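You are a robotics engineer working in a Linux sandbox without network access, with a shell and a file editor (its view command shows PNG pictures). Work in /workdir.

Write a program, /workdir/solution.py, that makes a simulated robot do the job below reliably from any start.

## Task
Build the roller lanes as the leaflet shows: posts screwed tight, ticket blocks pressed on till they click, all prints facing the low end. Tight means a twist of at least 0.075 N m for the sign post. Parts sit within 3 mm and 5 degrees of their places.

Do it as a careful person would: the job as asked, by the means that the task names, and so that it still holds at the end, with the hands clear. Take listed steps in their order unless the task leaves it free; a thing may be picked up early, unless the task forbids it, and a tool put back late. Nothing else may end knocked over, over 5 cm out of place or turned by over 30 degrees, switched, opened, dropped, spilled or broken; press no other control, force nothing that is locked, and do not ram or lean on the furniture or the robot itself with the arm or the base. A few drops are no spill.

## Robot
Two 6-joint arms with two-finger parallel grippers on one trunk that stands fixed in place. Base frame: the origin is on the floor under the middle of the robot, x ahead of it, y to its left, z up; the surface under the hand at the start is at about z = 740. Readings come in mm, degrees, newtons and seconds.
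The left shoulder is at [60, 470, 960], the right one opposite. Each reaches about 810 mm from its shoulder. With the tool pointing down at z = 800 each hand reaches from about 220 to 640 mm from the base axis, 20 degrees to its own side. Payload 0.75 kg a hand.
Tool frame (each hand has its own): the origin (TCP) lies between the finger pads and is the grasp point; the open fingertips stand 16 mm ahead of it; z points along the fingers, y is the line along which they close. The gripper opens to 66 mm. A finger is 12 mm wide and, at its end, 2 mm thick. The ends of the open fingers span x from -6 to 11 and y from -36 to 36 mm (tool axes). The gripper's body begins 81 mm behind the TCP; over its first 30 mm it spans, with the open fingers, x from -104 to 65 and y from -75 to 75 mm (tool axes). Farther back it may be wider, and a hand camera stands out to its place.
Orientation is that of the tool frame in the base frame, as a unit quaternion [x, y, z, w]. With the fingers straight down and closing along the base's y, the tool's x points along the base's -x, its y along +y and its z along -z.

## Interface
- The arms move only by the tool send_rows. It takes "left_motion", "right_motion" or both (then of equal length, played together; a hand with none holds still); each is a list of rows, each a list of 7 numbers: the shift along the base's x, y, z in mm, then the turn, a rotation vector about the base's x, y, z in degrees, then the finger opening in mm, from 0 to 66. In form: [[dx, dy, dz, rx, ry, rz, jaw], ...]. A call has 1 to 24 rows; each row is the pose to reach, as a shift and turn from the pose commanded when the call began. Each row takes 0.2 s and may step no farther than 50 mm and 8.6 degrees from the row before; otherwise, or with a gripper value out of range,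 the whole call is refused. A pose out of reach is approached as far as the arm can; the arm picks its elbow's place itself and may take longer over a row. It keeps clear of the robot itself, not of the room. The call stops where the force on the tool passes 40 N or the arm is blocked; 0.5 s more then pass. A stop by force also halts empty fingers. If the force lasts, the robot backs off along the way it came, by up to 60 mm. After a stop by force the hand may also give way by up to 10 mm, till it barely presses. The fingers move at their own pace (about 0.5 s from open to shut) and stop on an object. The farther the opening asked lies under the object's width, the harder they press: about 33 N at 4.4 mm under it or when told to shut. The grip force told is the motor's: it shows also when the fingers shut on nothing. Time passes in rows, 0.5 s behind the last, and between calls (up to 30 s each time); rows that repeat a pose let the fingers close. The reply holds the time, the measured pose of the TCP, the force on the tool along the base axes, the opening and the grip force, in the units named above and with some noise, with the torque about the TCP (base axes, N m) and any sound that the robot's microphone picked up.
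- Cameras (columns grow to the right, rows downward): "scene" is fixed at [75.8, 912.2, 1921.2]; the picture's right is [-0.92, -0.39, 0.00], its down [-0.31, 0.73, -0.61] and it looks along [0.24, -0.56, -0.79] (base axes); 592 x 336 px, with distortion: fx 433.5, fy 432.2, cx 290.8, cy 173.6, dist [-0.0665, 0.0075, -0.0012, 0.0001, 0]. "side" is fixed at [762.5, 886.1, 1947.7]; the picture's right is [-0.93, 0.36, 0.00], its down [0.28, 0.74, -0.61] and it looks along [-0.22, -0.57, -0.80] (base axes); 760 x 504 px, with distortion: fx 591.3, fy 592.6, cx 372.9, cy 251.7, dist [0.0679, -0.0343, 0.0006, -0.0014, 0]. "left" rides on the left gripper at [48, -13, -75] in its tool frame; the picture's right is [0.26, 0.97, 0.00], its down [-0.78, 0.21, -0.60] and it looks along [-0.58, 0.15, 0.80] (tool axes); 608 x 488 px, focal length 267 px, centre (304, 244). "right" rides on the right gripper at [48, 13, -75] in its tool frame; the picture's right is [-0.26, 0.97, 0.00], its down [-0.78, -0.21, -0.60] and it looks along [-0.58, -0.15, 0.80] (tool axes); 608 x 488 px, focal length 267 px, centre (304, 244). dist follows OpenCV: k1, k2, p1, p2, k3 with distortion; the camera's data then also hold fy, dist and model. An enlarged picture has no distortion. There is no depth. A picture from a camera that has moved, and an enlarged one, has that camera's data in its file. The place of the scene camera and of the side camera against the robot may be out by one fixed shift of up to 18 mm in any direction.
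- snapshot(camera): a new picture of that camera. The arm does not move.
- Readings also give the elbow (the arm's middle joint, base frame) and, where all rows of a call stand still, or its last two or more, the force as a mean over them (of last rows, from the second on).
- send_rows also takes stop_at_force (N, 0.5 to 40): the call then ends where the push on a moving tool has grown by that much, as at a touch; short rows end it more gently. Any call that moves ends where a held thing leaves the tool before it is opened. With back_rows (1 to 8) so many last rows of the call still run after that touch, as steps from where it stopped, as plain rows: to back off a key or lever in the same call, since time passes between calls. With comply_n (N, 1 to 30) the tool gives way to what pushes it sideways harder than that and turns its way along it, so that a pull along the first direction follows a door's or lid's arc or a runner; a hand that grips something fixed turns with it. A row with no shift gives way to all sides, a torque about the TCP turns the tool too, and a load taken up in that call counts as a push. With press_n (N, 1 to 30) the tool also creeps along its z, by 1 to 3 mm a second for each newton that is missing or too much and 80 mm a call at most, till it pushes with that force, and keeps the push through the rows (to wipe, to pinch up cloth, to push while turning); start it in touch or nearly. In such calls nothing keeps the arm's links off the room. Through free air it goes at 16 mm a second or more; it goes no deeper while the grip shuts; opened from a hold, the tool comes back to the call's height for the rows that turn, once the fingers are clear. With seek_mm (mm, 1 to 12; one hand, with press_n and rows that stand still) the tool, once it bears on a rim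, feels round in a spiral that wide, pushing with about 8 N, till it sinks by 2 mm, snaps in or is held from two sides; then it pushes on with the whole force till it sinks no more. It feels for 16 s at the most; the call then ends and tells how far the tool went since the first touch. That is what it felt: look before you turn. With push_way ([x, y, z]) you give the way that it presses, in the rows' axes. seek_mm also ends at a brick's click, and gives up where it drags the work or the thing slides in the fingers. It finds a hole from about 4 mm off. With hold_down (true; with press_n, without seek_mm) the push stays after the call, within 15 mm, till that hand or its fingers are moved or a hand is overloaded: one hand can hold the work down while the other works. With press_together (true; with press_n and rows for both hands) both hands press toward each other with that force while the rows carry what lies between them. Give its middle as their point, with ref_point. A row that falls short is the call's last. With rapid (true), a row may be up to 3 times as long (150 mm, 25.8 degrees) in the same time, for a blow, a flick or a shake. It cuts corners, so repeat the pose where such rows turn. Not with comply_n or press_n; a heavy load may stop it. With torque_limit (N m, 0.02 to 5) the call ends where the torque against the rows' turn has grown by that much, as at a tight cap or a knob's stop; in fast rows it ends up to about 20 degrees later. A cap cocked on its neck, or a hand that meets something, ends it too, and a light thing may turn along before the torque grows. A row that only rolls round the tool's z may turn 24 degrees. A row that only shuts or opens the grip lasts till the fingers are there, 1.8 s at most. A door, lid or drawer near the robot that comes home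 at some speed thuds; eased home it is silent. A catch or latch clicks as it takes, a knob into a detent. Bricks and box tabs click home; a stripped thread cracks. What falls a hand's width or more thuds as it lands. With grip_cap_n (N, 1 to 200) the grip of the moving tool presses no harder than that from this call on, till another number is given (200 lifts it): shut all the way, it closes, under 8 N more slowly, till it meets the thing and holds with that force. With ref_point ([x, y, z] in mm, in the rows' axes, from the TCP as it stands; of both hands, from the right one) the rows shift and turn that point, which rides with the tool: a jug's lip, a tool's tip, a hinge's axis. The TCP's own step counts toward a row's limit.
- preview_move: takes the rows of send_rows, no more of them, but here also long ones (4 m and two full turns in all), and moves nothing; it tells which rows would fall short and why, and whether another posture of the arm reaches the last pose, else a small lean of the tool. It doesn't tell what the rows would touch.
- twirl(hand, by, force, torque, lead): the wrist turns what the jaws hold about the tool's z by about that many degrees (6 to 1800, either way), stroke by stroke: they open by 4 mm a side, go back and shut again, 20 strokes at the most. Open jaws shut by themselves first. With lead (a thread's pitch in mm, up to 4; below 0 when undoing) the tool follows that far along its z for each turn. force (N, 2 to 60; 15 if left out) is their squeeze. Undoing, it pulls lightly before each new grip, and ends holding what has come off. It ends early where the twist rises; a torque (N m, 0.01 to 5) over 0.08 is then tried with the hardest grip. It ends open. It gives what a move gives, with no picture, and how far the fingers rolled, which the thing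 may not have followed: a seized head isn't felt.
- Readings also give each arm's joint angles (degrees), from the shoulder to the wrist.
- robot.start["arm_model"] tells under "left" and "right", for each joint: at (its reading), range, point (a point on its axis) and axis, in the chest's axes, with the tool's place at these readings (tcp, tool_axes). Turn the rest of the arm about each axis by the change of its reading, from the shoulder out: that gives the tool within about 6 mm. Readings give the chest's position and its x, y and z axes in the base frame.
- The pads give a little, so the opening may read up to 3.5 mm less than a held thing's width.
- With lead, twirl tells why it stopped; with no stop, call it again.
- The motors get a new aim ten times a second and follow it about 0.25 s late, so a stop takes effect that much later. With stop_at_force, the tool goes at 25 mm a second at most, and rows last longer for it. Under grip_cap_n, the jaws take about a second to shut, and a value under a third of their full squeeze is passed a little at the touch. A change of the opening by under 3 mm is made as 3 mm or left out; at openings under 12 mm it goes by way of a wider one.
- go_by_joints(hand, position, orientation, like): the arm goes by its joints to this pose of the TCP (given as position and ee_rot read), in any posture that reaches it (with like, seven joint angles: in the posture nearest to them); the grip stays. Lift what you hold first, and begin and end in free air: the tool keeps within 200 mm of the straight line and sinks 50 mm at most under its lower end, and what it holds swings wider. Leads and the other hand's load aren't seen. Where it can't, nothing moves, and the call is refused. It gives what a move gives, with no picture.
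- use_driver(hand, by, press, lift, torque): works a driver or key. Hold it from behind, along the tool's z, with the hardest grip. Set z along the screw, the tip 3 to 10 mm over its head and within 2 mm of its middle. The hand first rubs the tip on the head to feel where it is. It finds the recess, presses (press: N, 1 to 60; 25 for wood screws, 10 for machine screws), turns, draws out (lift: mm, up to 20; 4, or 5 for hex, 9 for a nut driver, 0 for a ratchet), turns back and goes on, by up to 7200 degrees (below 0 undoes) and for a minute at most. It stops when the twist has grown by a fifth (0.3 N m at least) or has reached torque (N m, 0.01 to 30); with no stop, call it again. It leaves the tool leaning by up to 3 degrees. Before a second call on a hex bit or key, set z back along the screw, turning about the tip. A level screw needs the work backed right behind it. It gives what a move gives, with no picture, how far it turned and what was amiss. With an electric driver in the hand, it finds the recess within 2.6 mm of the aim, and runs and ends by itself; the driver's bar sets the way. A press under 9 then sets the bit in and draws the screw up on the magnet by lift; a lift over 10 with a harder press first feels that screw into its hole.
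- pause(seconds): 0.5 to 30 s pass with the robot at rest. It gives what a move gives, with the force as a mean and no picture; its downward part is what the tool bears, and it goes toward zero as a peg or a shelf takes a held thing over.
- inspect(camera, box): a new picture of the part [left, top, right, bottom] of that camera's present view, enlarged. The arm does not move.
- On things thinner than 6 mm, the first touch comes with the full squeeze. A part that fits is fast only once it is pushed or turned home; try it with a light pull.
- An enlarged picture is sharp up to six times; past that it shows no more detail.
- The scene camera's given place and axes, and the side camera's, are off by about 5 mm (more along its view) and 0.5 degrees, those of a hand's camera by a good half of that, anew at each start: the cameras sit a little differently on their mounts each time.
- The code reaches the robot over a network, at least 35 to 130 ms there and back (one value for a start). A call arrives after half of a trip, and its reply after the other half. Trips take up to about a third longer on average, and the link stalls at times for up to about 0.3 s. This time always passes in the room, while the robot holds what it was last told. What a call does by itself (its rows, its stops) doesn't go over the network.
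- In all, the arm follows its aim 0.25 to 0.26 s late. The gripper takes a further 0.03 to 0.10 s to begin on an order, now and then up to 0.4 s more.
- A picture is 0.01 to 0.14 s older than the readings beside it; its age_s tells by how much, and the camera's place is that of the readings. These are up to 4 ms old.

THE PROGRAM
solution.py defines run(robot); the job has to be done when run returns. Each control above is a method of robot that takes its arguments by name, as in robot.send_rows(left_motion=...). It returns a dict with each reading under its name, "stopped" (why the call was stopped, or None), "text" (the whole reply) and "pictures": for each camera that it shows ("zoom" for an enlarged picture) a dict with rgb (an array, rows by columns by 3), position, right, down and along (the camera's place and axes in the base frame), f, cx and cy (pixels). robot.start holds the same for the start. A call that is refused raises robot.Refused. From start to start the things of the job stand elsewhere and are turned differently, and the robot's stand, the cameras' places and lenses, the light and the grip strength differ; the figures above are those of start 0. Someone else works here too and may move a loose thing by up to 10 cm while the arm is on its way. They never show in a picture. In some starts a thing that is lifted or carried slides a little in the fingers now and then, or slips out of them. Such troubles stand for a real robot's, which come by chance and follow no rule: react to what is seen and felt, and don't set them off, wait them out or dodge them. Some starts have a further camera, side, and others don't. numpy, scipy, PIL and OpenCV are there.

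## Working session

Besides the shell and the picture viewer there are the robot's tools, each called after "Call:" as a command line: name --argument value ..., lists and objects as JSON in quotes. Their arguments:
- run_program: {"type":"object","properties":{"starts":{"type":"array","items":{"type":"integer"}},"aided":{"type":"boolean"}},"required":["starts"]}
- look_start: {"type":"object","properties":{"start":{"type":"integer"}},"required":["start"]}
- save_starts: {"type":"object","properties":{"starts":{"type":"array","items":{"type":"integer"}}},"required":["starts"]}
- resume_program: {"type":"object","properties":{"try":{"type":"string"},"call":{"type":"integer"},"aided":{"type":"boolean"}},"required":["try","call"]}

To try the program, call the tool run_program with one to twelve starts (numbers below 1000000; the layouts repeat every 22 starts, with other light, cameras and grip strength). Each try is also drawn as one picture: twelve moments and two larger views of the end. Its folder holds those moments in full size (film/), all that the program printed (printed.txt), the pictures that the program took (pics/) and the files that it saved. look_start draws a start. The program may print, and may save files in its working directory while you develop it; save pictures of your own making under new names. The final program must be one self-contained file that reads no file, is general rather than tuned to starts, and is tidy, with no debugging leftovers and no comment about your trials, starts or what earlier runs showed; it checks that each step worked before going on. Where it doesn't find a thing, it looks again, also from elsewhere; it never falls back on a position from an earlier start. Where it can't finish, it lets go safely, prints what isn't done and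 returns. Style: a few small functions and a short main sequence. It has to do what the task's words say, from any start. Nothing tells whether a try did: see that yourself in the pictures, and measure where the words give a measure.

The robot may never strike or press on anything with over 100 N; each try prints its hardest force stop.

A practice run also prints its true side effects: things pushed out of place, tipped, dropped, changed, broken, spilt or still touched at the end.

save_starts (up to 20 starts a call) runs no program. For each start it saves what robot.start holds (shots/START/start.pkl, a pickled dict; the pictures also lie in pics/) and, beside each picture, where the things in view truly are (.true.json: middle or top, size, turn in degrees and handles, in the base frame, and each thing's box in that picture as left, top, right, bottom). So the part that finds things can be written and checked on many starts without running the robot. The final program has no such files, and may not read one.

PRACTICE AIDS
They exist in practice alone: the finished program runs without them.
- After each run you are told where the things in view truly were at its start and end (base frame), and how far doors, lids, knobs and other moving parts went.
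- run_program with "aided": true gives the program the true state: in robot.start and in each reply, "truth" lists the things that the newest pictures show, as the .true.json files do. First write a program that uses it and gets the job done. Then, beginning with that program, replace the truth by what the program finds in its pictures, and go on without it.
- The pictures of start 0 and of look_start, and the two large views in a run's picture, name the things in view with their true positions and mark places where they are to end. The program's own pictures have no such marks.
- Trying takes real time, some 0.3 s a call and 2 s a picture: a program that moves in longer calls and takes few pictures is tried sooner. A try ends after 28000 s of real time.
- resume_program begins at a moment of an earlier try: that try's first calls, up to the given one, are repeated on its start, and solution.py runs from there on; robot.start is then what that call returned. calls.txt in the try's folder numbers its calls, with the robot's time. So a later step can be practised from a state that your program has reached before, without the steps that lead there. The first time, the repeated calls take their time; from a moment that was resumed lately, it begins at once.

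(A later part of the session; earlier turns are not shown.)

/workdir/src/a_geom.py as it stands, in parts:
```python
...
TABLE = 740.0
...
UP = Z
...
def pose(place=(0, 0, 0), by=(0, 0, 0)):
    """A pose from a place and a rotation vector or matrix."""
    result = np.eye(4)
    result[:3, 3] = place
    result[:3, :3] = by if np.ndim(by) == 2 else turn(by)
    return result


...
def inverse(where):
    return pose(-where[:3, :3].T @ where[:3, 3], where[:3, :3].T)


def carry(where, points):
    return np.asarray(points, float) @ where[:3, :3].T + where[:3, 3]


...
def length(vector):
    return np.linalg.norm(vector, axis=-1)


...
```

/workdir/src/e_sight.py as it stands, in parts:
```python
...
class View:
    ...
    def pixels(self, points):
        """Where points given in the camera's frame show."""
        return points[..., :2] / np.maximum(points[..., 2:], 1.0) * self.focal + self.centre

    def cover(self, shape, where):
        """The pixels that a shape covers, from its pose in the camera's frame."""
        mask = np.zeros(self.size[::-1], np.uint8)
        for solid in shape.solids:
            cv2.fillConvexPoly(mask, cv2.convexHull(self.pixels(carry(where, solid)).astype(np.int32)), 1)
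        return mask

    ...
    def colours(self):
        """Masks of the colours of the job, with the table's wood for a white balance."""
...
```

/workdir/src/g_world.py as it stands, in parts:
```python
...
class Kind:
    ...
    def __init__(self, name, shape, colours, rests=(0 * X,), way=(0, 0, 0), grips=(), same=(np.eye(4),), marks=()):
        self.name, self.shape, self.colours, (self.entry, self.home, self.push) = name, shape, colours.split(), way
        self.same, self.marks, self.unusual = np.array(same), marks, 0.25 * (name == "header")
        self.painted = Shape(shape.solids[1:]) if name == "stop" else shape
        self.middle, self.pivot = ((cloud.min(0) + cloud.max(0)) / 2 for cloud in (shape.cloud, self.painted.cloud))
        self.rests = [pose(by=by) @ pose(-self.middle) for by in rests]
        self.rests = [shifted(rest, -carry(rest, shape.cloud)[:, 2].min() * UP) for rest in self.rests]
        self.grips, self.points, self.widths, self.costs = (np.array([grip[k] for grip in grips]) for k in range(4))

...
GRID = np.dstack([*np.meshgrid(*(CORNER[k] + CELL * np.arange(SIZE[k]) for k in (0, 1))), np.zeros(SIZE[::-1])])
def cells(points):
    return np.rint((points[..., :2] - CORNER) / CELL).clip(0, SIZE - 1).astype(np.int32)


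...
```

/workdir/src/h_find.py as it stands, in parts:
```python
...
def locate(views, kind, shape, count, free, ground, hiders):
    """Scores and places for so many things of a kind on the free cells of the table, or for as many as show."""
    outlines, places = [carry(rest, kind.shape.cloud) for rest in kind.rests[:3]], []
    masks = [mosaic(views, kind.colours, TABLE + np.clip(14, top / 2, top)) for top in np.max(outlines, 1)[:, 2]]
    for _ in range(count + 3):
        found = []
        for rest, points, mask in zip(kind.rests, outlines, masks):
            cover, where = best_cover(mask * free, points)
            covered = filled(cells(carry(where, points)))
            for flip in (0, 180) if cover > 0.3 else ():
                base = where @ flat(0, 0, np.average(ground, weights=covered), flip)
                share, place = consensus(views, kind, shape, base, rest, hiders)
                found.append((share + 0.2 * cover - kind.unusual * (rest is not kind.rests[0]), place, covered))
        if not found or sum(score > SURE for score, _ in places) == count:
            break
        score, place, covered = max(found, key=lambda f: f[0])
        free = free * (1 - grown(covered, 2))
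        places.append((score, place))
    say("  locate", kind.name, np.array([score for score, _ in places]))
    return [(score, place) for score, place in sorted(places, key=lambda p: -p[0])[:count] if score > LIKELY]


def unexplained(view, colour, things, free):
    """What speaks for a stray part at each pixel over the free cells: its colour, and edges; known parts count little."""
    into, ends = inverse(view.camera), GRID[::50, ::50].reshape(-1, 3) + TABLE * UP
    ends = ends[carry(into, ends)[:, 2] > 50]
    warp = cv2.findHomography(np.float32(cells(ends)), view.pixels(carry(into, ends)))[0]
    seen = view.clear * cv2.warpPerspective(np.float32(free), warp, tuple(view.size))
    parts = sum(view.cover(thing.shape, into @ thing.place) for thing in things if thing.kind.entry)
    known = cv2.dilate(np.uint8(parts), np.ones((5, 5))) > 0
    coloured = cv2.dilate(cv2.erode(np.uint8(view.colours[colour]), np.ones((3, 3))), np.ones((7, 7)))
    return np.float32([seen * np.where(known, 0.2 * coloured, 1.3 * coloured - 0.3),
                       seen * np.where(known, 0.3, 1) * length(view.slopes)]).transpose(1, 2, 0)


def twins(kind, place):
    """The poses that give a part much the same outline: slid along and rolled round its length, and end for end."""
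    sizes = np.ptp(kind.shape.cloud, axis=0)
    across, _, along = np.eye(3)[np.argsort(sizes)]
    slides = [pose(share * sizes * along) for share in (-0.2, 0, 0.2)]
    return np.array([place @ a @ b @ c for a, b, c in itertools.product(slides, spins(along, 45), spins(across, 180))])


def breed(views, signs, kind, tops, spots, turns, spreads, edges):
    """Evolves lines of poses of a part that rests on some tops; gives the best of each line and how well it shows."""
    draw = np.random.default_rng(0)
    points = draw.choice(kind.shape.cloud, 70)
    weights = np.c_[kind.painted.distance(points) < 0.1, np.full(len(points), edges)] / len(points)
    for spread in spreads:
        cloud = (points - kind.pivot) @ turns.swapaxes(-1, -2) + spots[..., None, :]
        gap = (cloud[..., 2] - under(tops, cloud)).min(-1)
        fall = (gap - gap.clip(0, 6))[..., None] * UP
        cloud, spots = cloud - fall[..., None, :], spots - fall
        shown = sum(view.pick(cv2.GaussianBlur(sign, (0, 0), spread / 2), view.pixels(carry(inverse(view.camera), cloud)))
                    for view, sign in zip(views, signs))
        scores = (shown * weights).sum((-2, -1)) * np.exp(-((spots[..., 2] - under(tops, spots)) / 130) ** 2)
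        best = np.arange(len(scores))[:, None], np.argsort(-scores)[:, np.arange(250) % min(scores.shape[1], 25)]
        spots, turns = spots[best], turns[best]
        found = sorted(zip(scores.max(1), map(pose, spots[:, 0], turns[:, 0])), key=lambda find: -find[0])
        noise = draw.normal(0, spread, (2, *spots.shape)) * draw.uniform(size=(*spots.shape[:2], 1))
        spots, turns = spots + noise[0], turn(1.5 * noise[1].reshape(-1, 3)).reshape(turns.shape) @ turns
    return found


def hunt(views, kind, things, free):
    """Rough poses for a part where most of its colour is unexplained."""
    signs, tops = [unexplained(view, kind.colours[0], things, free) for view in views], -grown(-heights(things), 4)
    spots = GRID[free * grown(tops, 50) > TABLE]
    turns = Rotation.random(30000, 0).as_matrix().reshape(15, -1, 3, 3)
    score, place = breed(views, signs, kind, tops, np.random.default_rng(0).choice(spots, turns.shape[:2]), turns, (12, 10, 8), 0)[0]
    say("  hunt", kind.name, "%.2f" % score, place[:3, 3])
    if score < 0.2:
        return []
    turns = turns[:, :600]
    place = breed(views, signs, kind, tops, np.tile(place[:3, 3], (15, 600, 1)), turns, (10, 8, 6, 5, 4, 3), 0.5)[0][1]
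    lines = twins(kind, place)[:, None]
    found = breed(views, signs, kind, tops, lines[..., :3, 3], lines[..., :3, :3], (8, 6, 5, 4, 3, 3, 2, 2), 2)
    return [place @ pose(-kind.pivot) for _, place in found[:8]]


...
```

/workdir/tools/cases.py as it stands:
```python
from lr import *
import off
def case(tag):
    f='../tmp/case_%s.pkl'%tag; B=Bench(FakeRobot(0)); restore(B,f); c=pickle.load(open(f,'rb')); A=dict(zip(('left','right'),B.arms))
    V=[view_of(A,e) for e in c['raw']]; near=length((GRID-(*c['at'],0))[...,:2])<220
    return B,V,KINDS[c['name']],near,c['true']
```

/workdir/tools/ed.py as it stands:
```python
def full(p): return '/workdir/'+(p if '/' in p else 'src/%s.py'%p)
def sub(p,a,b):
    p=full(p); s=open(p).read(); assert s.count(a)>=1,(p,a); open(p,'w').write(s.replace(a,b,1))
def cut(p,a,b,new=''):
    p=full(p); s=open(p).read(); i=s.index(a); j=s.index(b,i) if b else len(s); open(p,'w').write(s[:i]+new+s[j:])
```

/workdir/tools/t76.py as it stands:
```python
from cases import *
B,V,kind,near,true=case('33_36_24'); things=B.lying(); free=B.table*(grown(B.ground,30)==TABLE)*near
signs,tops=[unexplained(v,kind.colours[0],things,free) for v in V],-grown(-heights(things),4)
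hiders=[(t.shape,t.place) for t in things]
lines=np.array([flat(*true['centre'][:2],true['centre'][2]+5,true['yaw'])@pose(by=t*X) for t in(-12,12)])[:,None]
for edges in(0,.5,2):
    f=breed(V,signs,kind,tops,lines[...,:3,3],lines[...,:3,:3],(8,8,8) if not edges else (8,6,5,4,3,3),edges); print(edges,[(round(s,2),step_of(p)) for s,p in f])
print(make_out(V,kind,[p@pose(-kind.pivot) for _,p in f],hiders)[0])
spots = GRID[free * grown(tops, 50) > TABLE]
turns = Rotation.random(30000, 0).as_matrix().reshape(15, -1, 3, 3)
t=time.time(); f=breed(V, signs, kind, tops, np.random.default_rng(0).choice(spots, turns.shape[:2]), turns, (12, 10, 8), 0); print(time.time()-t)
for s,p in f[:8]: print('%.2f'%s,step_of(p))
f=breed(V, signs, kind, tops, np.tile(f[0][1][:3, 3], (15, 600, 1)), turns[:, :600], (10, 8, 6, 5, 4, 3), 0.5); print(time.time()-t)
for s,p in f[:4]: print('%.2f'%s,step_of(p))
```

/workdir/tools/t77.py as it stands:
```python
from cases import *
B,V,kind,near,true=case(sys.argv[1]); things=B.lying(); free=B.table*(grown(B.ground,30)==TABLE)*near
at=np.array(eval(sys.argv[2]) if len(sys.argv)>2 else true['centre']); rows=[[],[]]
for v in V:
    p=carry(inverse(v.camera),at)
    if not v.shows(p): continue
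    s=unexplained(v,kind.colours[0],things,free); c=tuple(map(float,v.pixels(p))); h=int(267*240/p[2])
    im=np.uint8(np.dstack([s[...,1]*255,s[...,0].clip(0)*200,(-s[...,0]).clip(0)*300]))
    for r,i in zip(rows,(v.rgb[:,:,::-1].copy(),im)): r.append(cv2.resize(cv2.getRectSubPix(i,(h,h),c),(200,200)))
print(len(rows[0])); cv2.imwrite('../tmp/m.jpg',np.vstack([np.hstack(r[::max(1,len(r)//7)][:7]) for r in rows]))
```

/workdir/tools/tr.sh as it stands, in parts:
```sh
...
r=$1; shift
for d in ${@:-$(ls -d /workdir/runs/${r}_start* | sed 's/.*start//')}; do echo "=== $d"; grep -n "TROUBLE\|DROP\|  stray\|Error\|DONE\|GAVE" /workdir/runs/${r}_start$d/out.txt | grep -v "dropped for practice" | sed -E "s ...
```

View /workdir/tmp/m.jpg

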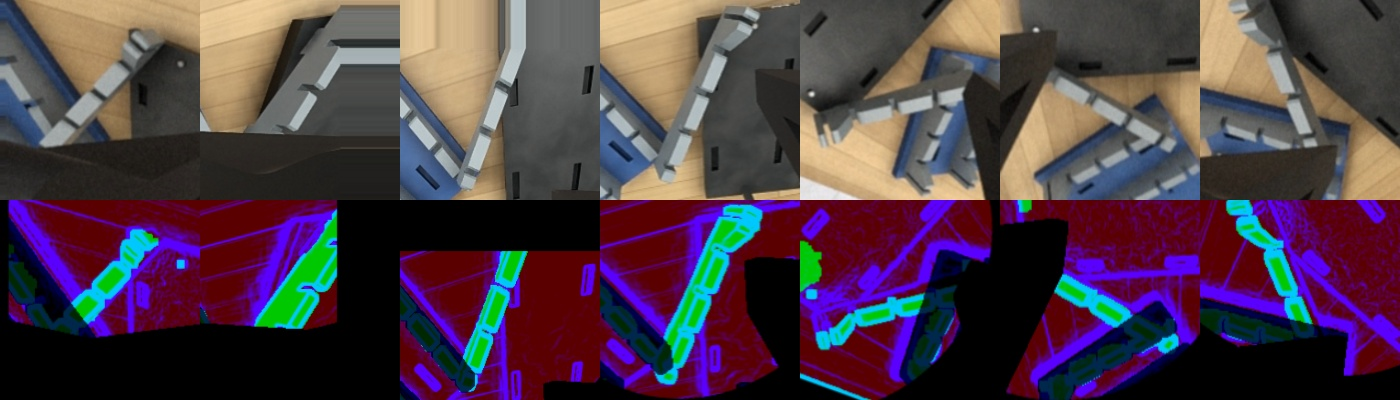

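```bash
cd /workdir && grep -l "left the tool" runs/*/out.txt | while read f; do grep -B8 "TROUBLE.*left the tool\|Trouble:.*left the tool" $f | grep "^plan\|TROUBLE\|^insert\|^hand over" | sed -E "s/\('([a-z_]+)', [0-9]+\),? ?/\1 /g; s/; the commanded pose is now the measured one//" | cut -c1-170 | sed "s|^|$(dirname $f | cut -d/ -f2) |"; done; grep -h "  held" runs/03[0-9]*/out.txt | awk '{ for(i=1;i<=NF;i++) gsub(/[\[\]]/," ",$i); print }' | python3 -c "
import sys,re,numpy as np
n=0;big=[]
for l in sys.stdin:
    x=[float(t) for t in re.findall(r'-?\d+\.?\d*',l)]; n+=1
    if abs(x[2])>5 or abs(x[6])>6: big.append(l.split()[1]+' %.2f x%.0f z%.0f r%.0f'%(x[0],x[2],x[4],x[6]))
print(n,len(big),big)"
```

```text
031_start9 TROUBLE the right arm was stopped: stopped in row 1 (left hand): the held thing left the tool [build make_room pull_deck take_peg close_on grip send heed ]
032_start2 insert right 0.3
032_start2 TROUBLE the right arm was stopped: stopped in row 1 (right hand): the held thing left the tool [build install insert lower line follow send heed ]
032_start5 plan rail [ 579.93 -185.49  783.75] 5.3 right [0 0] [   0.    -82.67   45.08 -110.4  -110.4   -29.58]
032_start5 hand over inf 1.7781980288020862 [ 350.    -15.    985.   -115.14  -96.62  -30.46] [   0.     16.67   30.08  110.4  -110.4    29.58]
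032_start5 TROUBLE the right arm was stopped: stopped in row 11 (right hand): the held thing left the tool [build install ready hand_over go travel swing follow send heed ]
033_start28 plan roller [333.82 195.95 751.39] 5.0 left [0 0] [  26.72    0.     12.37   -0.   -170.     -0.  ]
033_start28 TROUBLE the left arm was stopped: stopped in row 4 (left hand): the held thing left the tool [build install pick pick line follow send heed ]
033_start36 plan yellow block [370.    37.55 774.39] 9.1 left [ 45 -32] [ 25.41   8.19  16.    89.   -15.69 -15.69]
033_start36 TROUBLE the left arm was stopped: stopped in row 2 (left hand): the held thing left the tool [build install pick pick close_on grip send heed ]
036_start44 TROUBLE the left arm was stopped: stopped in row 1 (left hand): the held thing left the tool [build make_room pull_deck relax send heed ]
036_start49 plan rail [ 552.1  -279.74  783.75] 1.2 right [0 0] [   0.     15.33   31.49  122.05 -122.05   10.68]
036_start49 TROUBLE the right arm was stopped: stopped in row 4 (right hand): the held thing left the tool [build install pick line follow send heed ]
036_start49 plan rail [ 551.46 -280.81  783.75] 1.2 right [0 0] [  0.    10.41  32.36 122.05 122.05 -10.68]
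036_start49 insert right 0.8
036_start49 TROUBLE the right arm was stopped: stopped in row 5 (right hand): the held thing left the tool [build install insert go travel swing follow send heed ]
036_start52 plan rail [ 466.62 -319.47  783.75] 0.3 right [0 0] [   0.     14.5    32.   -127.28  127.28    0.  ]
036_start52 TROUBLE the right arm was stopped: stopped in row 4 (right hand): the held thing left the tool [build install pick line follow send heed ]
036_start54 TROUBLE the left arm was stopped: stopped in row 6 (left hand): the held thing left the tool [build make_room pull_deck line follow send heed ]
624 18 ['header 0.67 x-7 z4 r-1', 'roller 0.88 x-9 z4 r-4', 'yellow 0.47 x-5 z4 r9', 'rail 0.47 x2 z8 r8', 'rail 0.87 x6 z3 r-8', 'roller 0.78 x-1 z-1 r7', 'rail 0.75 x1 z-0 r-6', 'orange 1.00 x5 z1 r-1', 'stop 0.91 x0 z-2 r-7', 'stop 0.85 x1 z-1 r-12', 'post 0.60 x-0 z-2 r-7', 'post 0.80 x-1 z-0 r6', 'orange 0.85 x-8 z11 r6', 'roller 0.83 x-0 z-1 r-6', 'stop 0.93 x1 z-1 r-8', 'orange 0.31 x12 z-16 r-17', 'yellow 0.54 x5 z6 r-11', 'yellow 0.88 x2 z-7 r-13']
```

```bash
cd /workdir/tools && python3 - <<'E'
from ed import *
sub('g_world','pose(by=by) @ pose(-self.middle)','pose(by=by) @ pose(-self.pivot)')
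sub('h_find','[carry(rest, kind.shape.cloud) for rest in kind.rests[:3]]','[carry(rest, kind.painted.cloud) for rest in kind.rests[:3]]')
cut('h_find','def unexplained','def twins','''def unexplained(view, kind, things, free):
    """What speaks for a stray part at each pixel over the free cells: its colours, and edges; known things count little."""
    into, ends = inverse(view.camera), GRID[::50, ::50].reshape(-1, 3) + TABLE * UP
    ends = ends[carry(into, ends)[:, 2] > 50]
    warp = cv2.findHomography(np.float32(cells(ends)), view.pixels(carry(into, ends)))[0]
    seen = view.clear * cv2.warpPerspective(np.float32(free), warp, tuple(view.size))
    covers = {thing: cv2.dilate(view.cover(thing.shape, into @ thing.place), np.ones((5, 5))) for thing in things}
    signs = []
    for colour in kind.colours:
        known = sum(covers[thing] for thing in things if thing.kind.entry or colour in thing.kind.colours[:2] and thing.kind.name == "deck") > 0
        coloured = cv2.dilate(cv2.erode(np.uint8(view.colours[colour]), np.ones((3, 3))), np.ones((7, 7)))
        signs.append(np.where(known, 0.2 * coloured, 1.3 * coloured - 0.3))
    known = sum(covers[thing] for thing in things if thing.kind.entry) > 0
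    return np.float32([seen * np.max(signs, 0), seen * np.where(known, 0.3, 1) * length(view.slopes)]).transpose(1, 2, 0)


''')
sub('h_find','unexplained(view, kind.colours[0], things, free)','unexplained(view, kind, things, free)')
sub('h_find','gap.clip(0, 6)','gap.clip(0, 14)')
E
sed -i 's/kind.colours\[0\]/kind/' t76.py t77.py; python3 t76.py; python3 t77.py 33_36_24
```

```text
0 [(np.float64(6.54), array([ 393.95, -120.6 ,  803.08,   -4.23,  -11.31, -127.8 ])), (np.float64(6.49), array([ 390.33, -114.03,  800.19,  -11.66,    2.52, -126.23]))]
0.5 [(np.float64(9.44), array([ 392.24, -116.7 ,  798.49,   -9.7 ,   -3.25, -125.62])), (np.float64(9.32), array([ 394.78, -113.38,  789.33,  -12.15,    1.1 , -122.5 ]))]
2 [(np.float64(18.86), array([ 401.88, -103.48,  788.97,   -9.77,   14.35, -114.96])), (np.float64(18.21), array([ 396.91, -103.53,  792.32,  -14.57,    8.21, -118.12]))]
0.3719114391201275
4.704160928726196
6.90 [ 354.26  -90.4   782.99   72.88 -156.39    6.69]
6.38 [ 347.88  -92.14  784.35   63.65 -137.63   15.23]
6.27 [390.09 -95.27 775.16 -57.49 118.77  25.51]
6.21 [ 346.84  -95.79  780.34   63.6  -138.58   18.12]
6.13 [377.91 -96.02 795.96 -68.34 164.24  17.99]
6.09 [368.42 -24.97 786.66 -19.6  171.77  -4.27]
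6.04 [365.38 -80.36 786.69 -62.78 155.94  10.46]
5.97 [339.77 -89.66 787.03   3.6  -21.78  59.42]
7.5397114753723145
10.32 [344.69 -86.14 781.   -80.78 159.8  -14.95]
10.31 [347.88 -85.36 782.06 -76.52 151.96 -15.76]
10.31 [346.24 -87.29 782.98 -80.77 158.36 -11.9 ]
10.24 [ 343.96  -85.77  783.2    80.37 -158.25   13.45]
12
```

View /workdir/tmp/m.jpg

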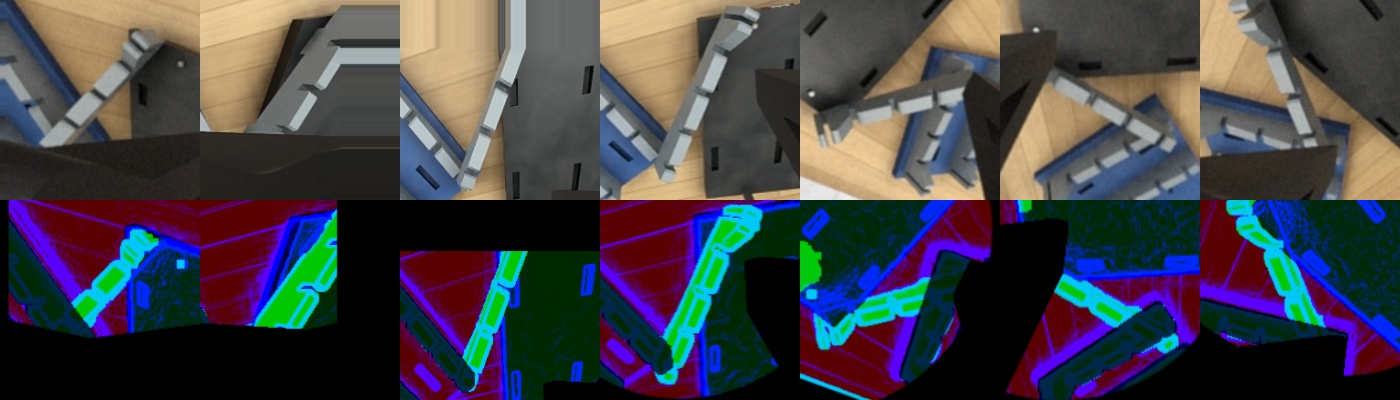

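```bash
cd /workdir && ls && wc -l src/*.py dev/*.py && cat build.sh && diff -rq src bak/src_ctx10
```

```text
bak
build.sh
dev
pics
runs
shots
solution.py
src
start0
tmp
tools
   102 src/a_geom.py
    97 src/b_shapes.py
    41 src/c_parts.py
   218 src/d_arm.py
   200 src/e_sight.py
    27 src/f_calib.py
   160 src/g_world.py
   190 src/h_find.py
   203 src/i_plan.py
   292 src/j_bench.py
   276 src/k_skills.py
   221 src/l_fasten.py
    84 src/m_main.py
    47 dev/base0.py
    84 dev/base1.py
    15 dev/chaos.py
   101 dev/common.py
    27 dev/e1.py
    18 dev/e10.py
    14 dev/e11.py
    11 dev/e12.py
     6 dev/e13.py
    25 dev/e14.py
     5 dev/e15.py
    13 dev/e16.py
    39 dev/e2.py
    37 dev/e3.py
    18 dev/e4.py
    25 dev/e5.py
    19 dev/e6.py
    21 dev/e7.py
    13 dev/e8.py
    13 dev/e9.py
  2662 total
#!/bin/bash
cd /workdir
cat src/*.py "$@" > solution.py
python3 -m py_compile solution.py && rm -rf __pycache__
Files src/d_arm.py and bak/src_ctx10/d_arm.py differ
Files src/e_sight.py and bak/src_ctx10/e_sight.py differ
Files src/g_world.py and bak/src_ctx10/g_world.py differ
Files src/h_find.py and bak/src_ctx10/h_find.py differ
Files src/i_plan.py and bak/src_ctx10/i_plan.py differ
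Files src/j_bench.py and bak/src_ctx10/j_bench.py differ
Files src/k_skills.py and bak/src_ctx10/k_skills.py differ
Files src/l_fasten.py and bak/src_ctx10/l_fasten.py differ
Files src/m_main.py and bak/src_ctx10/m_main.py differ
```

```bash
cd /workdir && cat src/m_main.py && cat dev/common.py && cat dev/chaos.py
```

```text
# ---------------------------------------------------------------- the job

def stand_back(bench):
    """Frees both hands from whatever they were doing; only a part from the holder that is needed next stays held."""
    for arm in sorted(bench.arms, key=lambda arm: bool(bench.held(arm))):
        with suppress(Trouble):
            arm.mishaps.append(arm.tool)
            arm.relax()
            if bench.held(arm) and arm.width < 1.2:
                bench.forget(bench.held(arm))
            if bench.held(arm):
                arm.line(raised(arm, arm.tool, 40), pace=6)
            elif length(arm.miss(arm.home)) > 30:
                arm.grip(min(arm.width + 12, 66) if arm.jaw == 0 else arm.jaw)
                withdraw(arm)
    for arm in bench.arms:
        thing = bench.held(arm)
        if thing and not (bench.troubles < 2 and thing.kind.name in SEATS["holder"] and thing.kind is undone(bench)[0][0]):
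            get_rid_of(bench, thing)
        bench.park(arm)
        arm.grip(0 if bench.held(arm) else 66)


def look_over(bench):
    """Finds out anew where everything is; the first time the arms are calibrated as well."""
    if bench.things:
        stand_back(bench)
    else:
        for arm in bench.arms:
            snap(arm)
            arm.swing(arm.home)
    views = overview(bench)
    for arm in bench.arms:
        balance(arm, views)
    if not bench.things:
        learn_arms(bench, views)
    find_missing(bench, views, take_stock(bench, views))
    checkpoint(bench, "stock")


def undone(bench):
    """The steps of the leaflet that are still open: the kind of part, its seat and the part if it is in there."""
    return [(kind, seat, part) for kind, seat, part in bench.seats(bench.one("deck"))
            if not part or (kind.name in FASTENINGS and not part.fast)]


def build(bench):
    if undone(bench) and not any(map(bench.held, bench.arms)):
        make_room(bench, undone(bench)[0][0])
        checkpoint(bench, "deck")
    while steps := undone(bench):
        kind, seat, part = steps[0]
        if part:
            FASTENINGS[kind.name](bench, part)
        else:
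            install(bench, kind, seat)
        if part and not part.fast:
            raise Trouble("the %s isn't fast" % kind.name)
        bench.troubles = 0
        checkpoint(bench, kind.name)
    for arm in bench.arms:
        bench.park(arm)


def give_up(bench):
    """Lays down what is held, takes the hands away and tells what is left to do."""
    with suppress(Trouble, bench.robot.Refused):
        stand_back(bench)
    steps = undone(bench) if bench.all("deck") else []
    print("Not done:", ", ".join(("fasten " if part else "set ") + kind.name for kind, _, part in steps) or "the last check")


def run(robot):
    bench = Bench(robot)
    while bench.troubles < 5:
        try:
            look_over(bench)
            return build(bench)
        except (Trouble, robot.Refused) as trouble:
            print("Trouble:", trouble)
            bench.troubles += 1
    give_up(bench)
import pickle, time, os, traceback
np.set_printoptions(precision=2, suppress=True, linewidth=200)
LOG=[]
out=open('out.txt','w')
CALLS=[0]; T0=time.time()
def say(*a): print(*a,file=out,flush=True)
def slim(r): return {a:b for a,b in r.items() if a not in('pictures','truth','arm_model')}
def state(A,tag=''):
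    r=A.reply; say(tag,'F',A.force,'M',r[A.side+'_torque'],'w',A.width,r[A.side+'_grasp_force'],r['stopped'] or '',words(r))
def words(r):
    return ' | '.join(l for l in r['text'].split('\n') if not l.startswith(('left_','right_','chest','truth','clock','stopped: None','right joints allow','left joints allow')))[:400]
SHOWN=[0]; LIMIT=[7]; BENCH=[None]
def show(views,things,hiders=()):
    ims=[]
    for view in views:
        im=(255*(view.rgb[:,:,::-1]/255.)**.75).astype(np.uint8)
        for shape,where in things:
            P,D=view.samples(shape,where,hiders,6)
            for u in view.pixels(carry(inverse(view.camera)@where,P)): cv2.circle(im,(int(u[0]*16),int(u[1]*16)),12,(0,0,255),-1,cv2.LINE_AA,4)
        ims.append(cv2.resize(im,(im.shape[1]*488//im.shape[0],488)))
    LOG.append(dict(kind='show',n=SHOWN[0]+1,places=[w for _,w in things]))
    SHOWN[0]+=1; cv2.imwrite('s%03d.jpg'%SHOWN[0],np.hstack(ims)); say('    [s%03d]'%SHOWN[0])
_snap=snap
def snap(A,box=None,tag=''):
    v=_snap(A,box)
    LOG.append(dict(kind='pic',side=A.side,read=A.read.copy(),width=A.width,tag=tag,n=SHOWN[0]+1,pic=dict(rgb=cv2.imencode('.jpg',v.rgb,[1,97])[1],f=v.focal,cx=v.centre[0]+.5,cy=v.centre[1]+.5,**dict(zip(('right','down','along','position'),(A.forward(A.read)@pose(A.mounts[-1][:3],A.mounts[-1][3:]))[:3].T))))); return v
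START=os.getcwd().split('start')[-1]
class Spy:
    def __init__(s,robot): s.robot=robot; s.start=robot.start; s.Refused=robot.Refused; s.last=robot.start
    def __getattr__(s,name):
        def call(**k):
            CALLS[0]+=1; r=s.last=getattr(s.robot,name)(**k); w=words(r)
            if name=='send_rows' and w: say('    <%d>'%CALLS[0],w)
            return r
        return call
NAMES={'post':'sign post','rail':'side rail','roller':'roller','stop':'front stop','header':'header sign','yellow block':'block','orange block':'block'}
def audit(B,tag):
    if 'truth' not in B.robot.start or not B.things: return
    T=B.robot.snapshot(camera='scene')['truth']; D=[t for t in T if t['name']=='lane deck']
    if not D: return say('  AUDIT no deck')
    d=B.one('deck').place; yaw=D[0]['yaw']; d2=flat(*D[0]['centre'][:2],DECK_TOP,yaw)
    say('  AUDIT deck',step_of(inverse(d)@d2),[(t['name'],carry(inverse(d2),t['centre']).round().tolist(),(t['yaw']-yaw+90)%360-90,t['tilt']) for t in T if NAMES.get(tag,'?') in t['name'] and abs(carry(inverse(d2),t['centre'])[:2]).max()<145])
def census(B):
    if 'truth' not in B.robot.start or not B.things: return
    T=B.robot.snapshot(camera='scene')['truth']; d=inverse(B.one('deck').place); odd=[]
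    for t in T:
        own=[x for x in B.things if NAMES.get(x.kind.name,'?') in t['name'] and x.kind.entry]
        if own and (m:=min(length(x.middle-t['centre']) for x in own))>14: odd.append('%s %d,%d,%d (deck %d,%d,%d) yaw %d tilt %d off %d'%(t['name'],*t['centre'],*carry(d,t['centre']),t['yaw'],t['tilt'],m))
    say('  CENSUS',len(T),odd); LOG.append(dict(kind='truth',n=SHOWN[0]+1,truth=T))
def checkpoint(B,tag=''):
    robot=B.robot
    audit(B,tag) if tag not in('stock','deck') else census(B)
    if 'clock' not in robot.last: robot.pause(seconds=0.5)
    say('== call',CALLS[0],'clock',robot.last['clock'],'real %.0f'%(time.time()-T0),tag); keep=[(A.reply,) for A in B.arms]
    B.robot=None
    for A in B.arms: A.robot=None; A.reply=None
    things=B.things; index=lambda f:None if f is None else f.side if isinstance(f,Arm) else things.index(f)
    d=dict(calls=CALLS[0],arms=[dict(A.__dict__) for A in B.arms],bench={k:v for k,v in B.__dict__.items() if k not in('arms','things')},things=[(t.kind.name,index(t.fixture),{k:v for k,v in t.__dict__.items() if k not in('kind','shape','fixture')}) for t in things])
    pickle.dump(d,open('/workdir/tmp/ck/%s_%.2f.pkl'%(START,robot.last['clock']),'wb')); pickle.dump(d,open('ck%04d.pkl'%CALLS[0],'wb'))
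    B.robot=robot
    for A,(r,) in zip(B.arms,keep): A.robot=robot; A.reply=r
def save(B,name):
    things=B.things; index=lambda f:None if f is None else f.side if isinstance(f,Arm) else things.index(f)
    pickle.dump(dict(calls=CALLS[0],arms=[{k:v for k,v in A.__dict__.items() if k not in('robot','reply')} for A in B.arms],bench={k:v for k,v in B.__dict__.items() if k not in('arms','things','robot')},things=[(t.kind.name,index(t.fixture),{k:v for k,v in t.__dict__.items() if k not in('kind','shape','fixture')}) for t in things]),open(name,'wb'))
_find_stray=find_stray
def find_stray(B,*a):
    save(B,'stray%03d.pkl'%(SHOWN[0]+1)); return _find_stray(B,*a)
def restore(B,d):
    for A,own in zip(B.arms,d['arms']): A.__dict__.update({k:v for k,v in own.items() if k not in('robot','reply')})
    B.__dict__.update({k:v for k,v in d['bench'].items() if k!='robot'}); B.things=[Thing(KINDS[n],None) for n,_,_ in d['things']]
    for t,(_,f,own) in zip(B.things,d['things']): t.__dict__.update(own); t.fixture=None if f is None else B.arms[f=='right'] if isinstance(f,str) else B.things[f]
    CALLS[0]=d['calls']
def setup(robot):
    B=Bench(robot); name='/workdir/tmp/ck/%s_%.2f.pkl'%(START,robot.start['clock'])
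    if robot.start['clock']>0: restore(B,pickle.load(open(name,'rb'))); return B
    look_over(B); return B
def main(robot):
    B=Bench(robot); fresh=robot.start['clock']>0
    if fresh: restore(B,pickle.load(open('/workdir/tmp/ck/%s_%.2f.pkl'%(START,robot.start['clock']),'rb')))
    total=0; BENCH[0]=B
    while B.troubles<3 and total<LIMIT[0]:
        try:
            if not fresh: look_over(B)
            fresh=False; build(B); say('DONE troubles',total); print('DONE',total); return
        except (Trouble,robot.Refused) as t:
            say('TROUBLE',t,[(f.name,f.lineno) for f in traceback.extract_tb(t.__traceback__)][1:]); B.troubles+=1; total+=1; fresh=False
            for A in B.arms: show([snap(A)],[])
            census(B); save(B,'tr%04d.pkl'%CALLS[0])
    give_up(B); say('GAVE UP'); print('GAVE UP')
_take=Arm.take
def take(self,reply):
    _take(self,reply)
    if hasattr(self,'aim'): LOG.append(dict(kind='take',side=self.side,aim=self.aim.copy(),read=self.read.copy(),r=slim(reply),call=CALLS[0]))
Arm.take=take
def run(robot):
    try: main(Spy(robot))
    except Exception: say(traceback.format_exc()); print(traceback.format_exc()[-300:])
    finally: pickle.dump(LOG,open('log.pkl','wb'))
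def peek(A,name):
    if 'truth' in A.robot.start:
        T=A.robot.snapshot(camera='scene')['truth']; say('      TRUE',[(t['centre'],t['yaw'],t['tilt']) for t in T if t['name']==name])
LIMIT[0]=14
DICE=np.random.default_rng(int(START)+1000); DROP=[None]; DROPS=[0]; ODDS={'post':.25,'rail':.2,'roller':.15,'stop':.3,'yellow block':.25,'orange block':.25,'header':.4}
_pick=pick
def pick(B,thing,grip):
    again=thing.stray or B.troubles; _pick(B,thing,grip)
    DROP[0]=thing if not again and DICE.uniform()<ODDS[thing.kind.name] and DROPS[0]<5 else None
_swing=Arm.swing
def swing(A,*goals,**k):
    if DROP[0] is None or DROP[0].fixture is not A: return _swing(A,*goals,**k)
    follow=A.follow; share=DICE.uniform(.35,1.1); A.follow=lambda path:follow(path[:int(share*len(path))+1])
    try: _swing(A,*goals,**k)
    finally: del A.follow
    say('DROP',DROP[0].kind.name,DROP[0].middle,'deck',carry(inverse(BENCH[0].one('deck').place),DROP[0].middle)); DROP[0]=None; DROPS[0]+=1
    A.grip(min(A.width+14,66)); A.grip(0); raise Trouble('dropped for practice')
Arm.swing=swing
```

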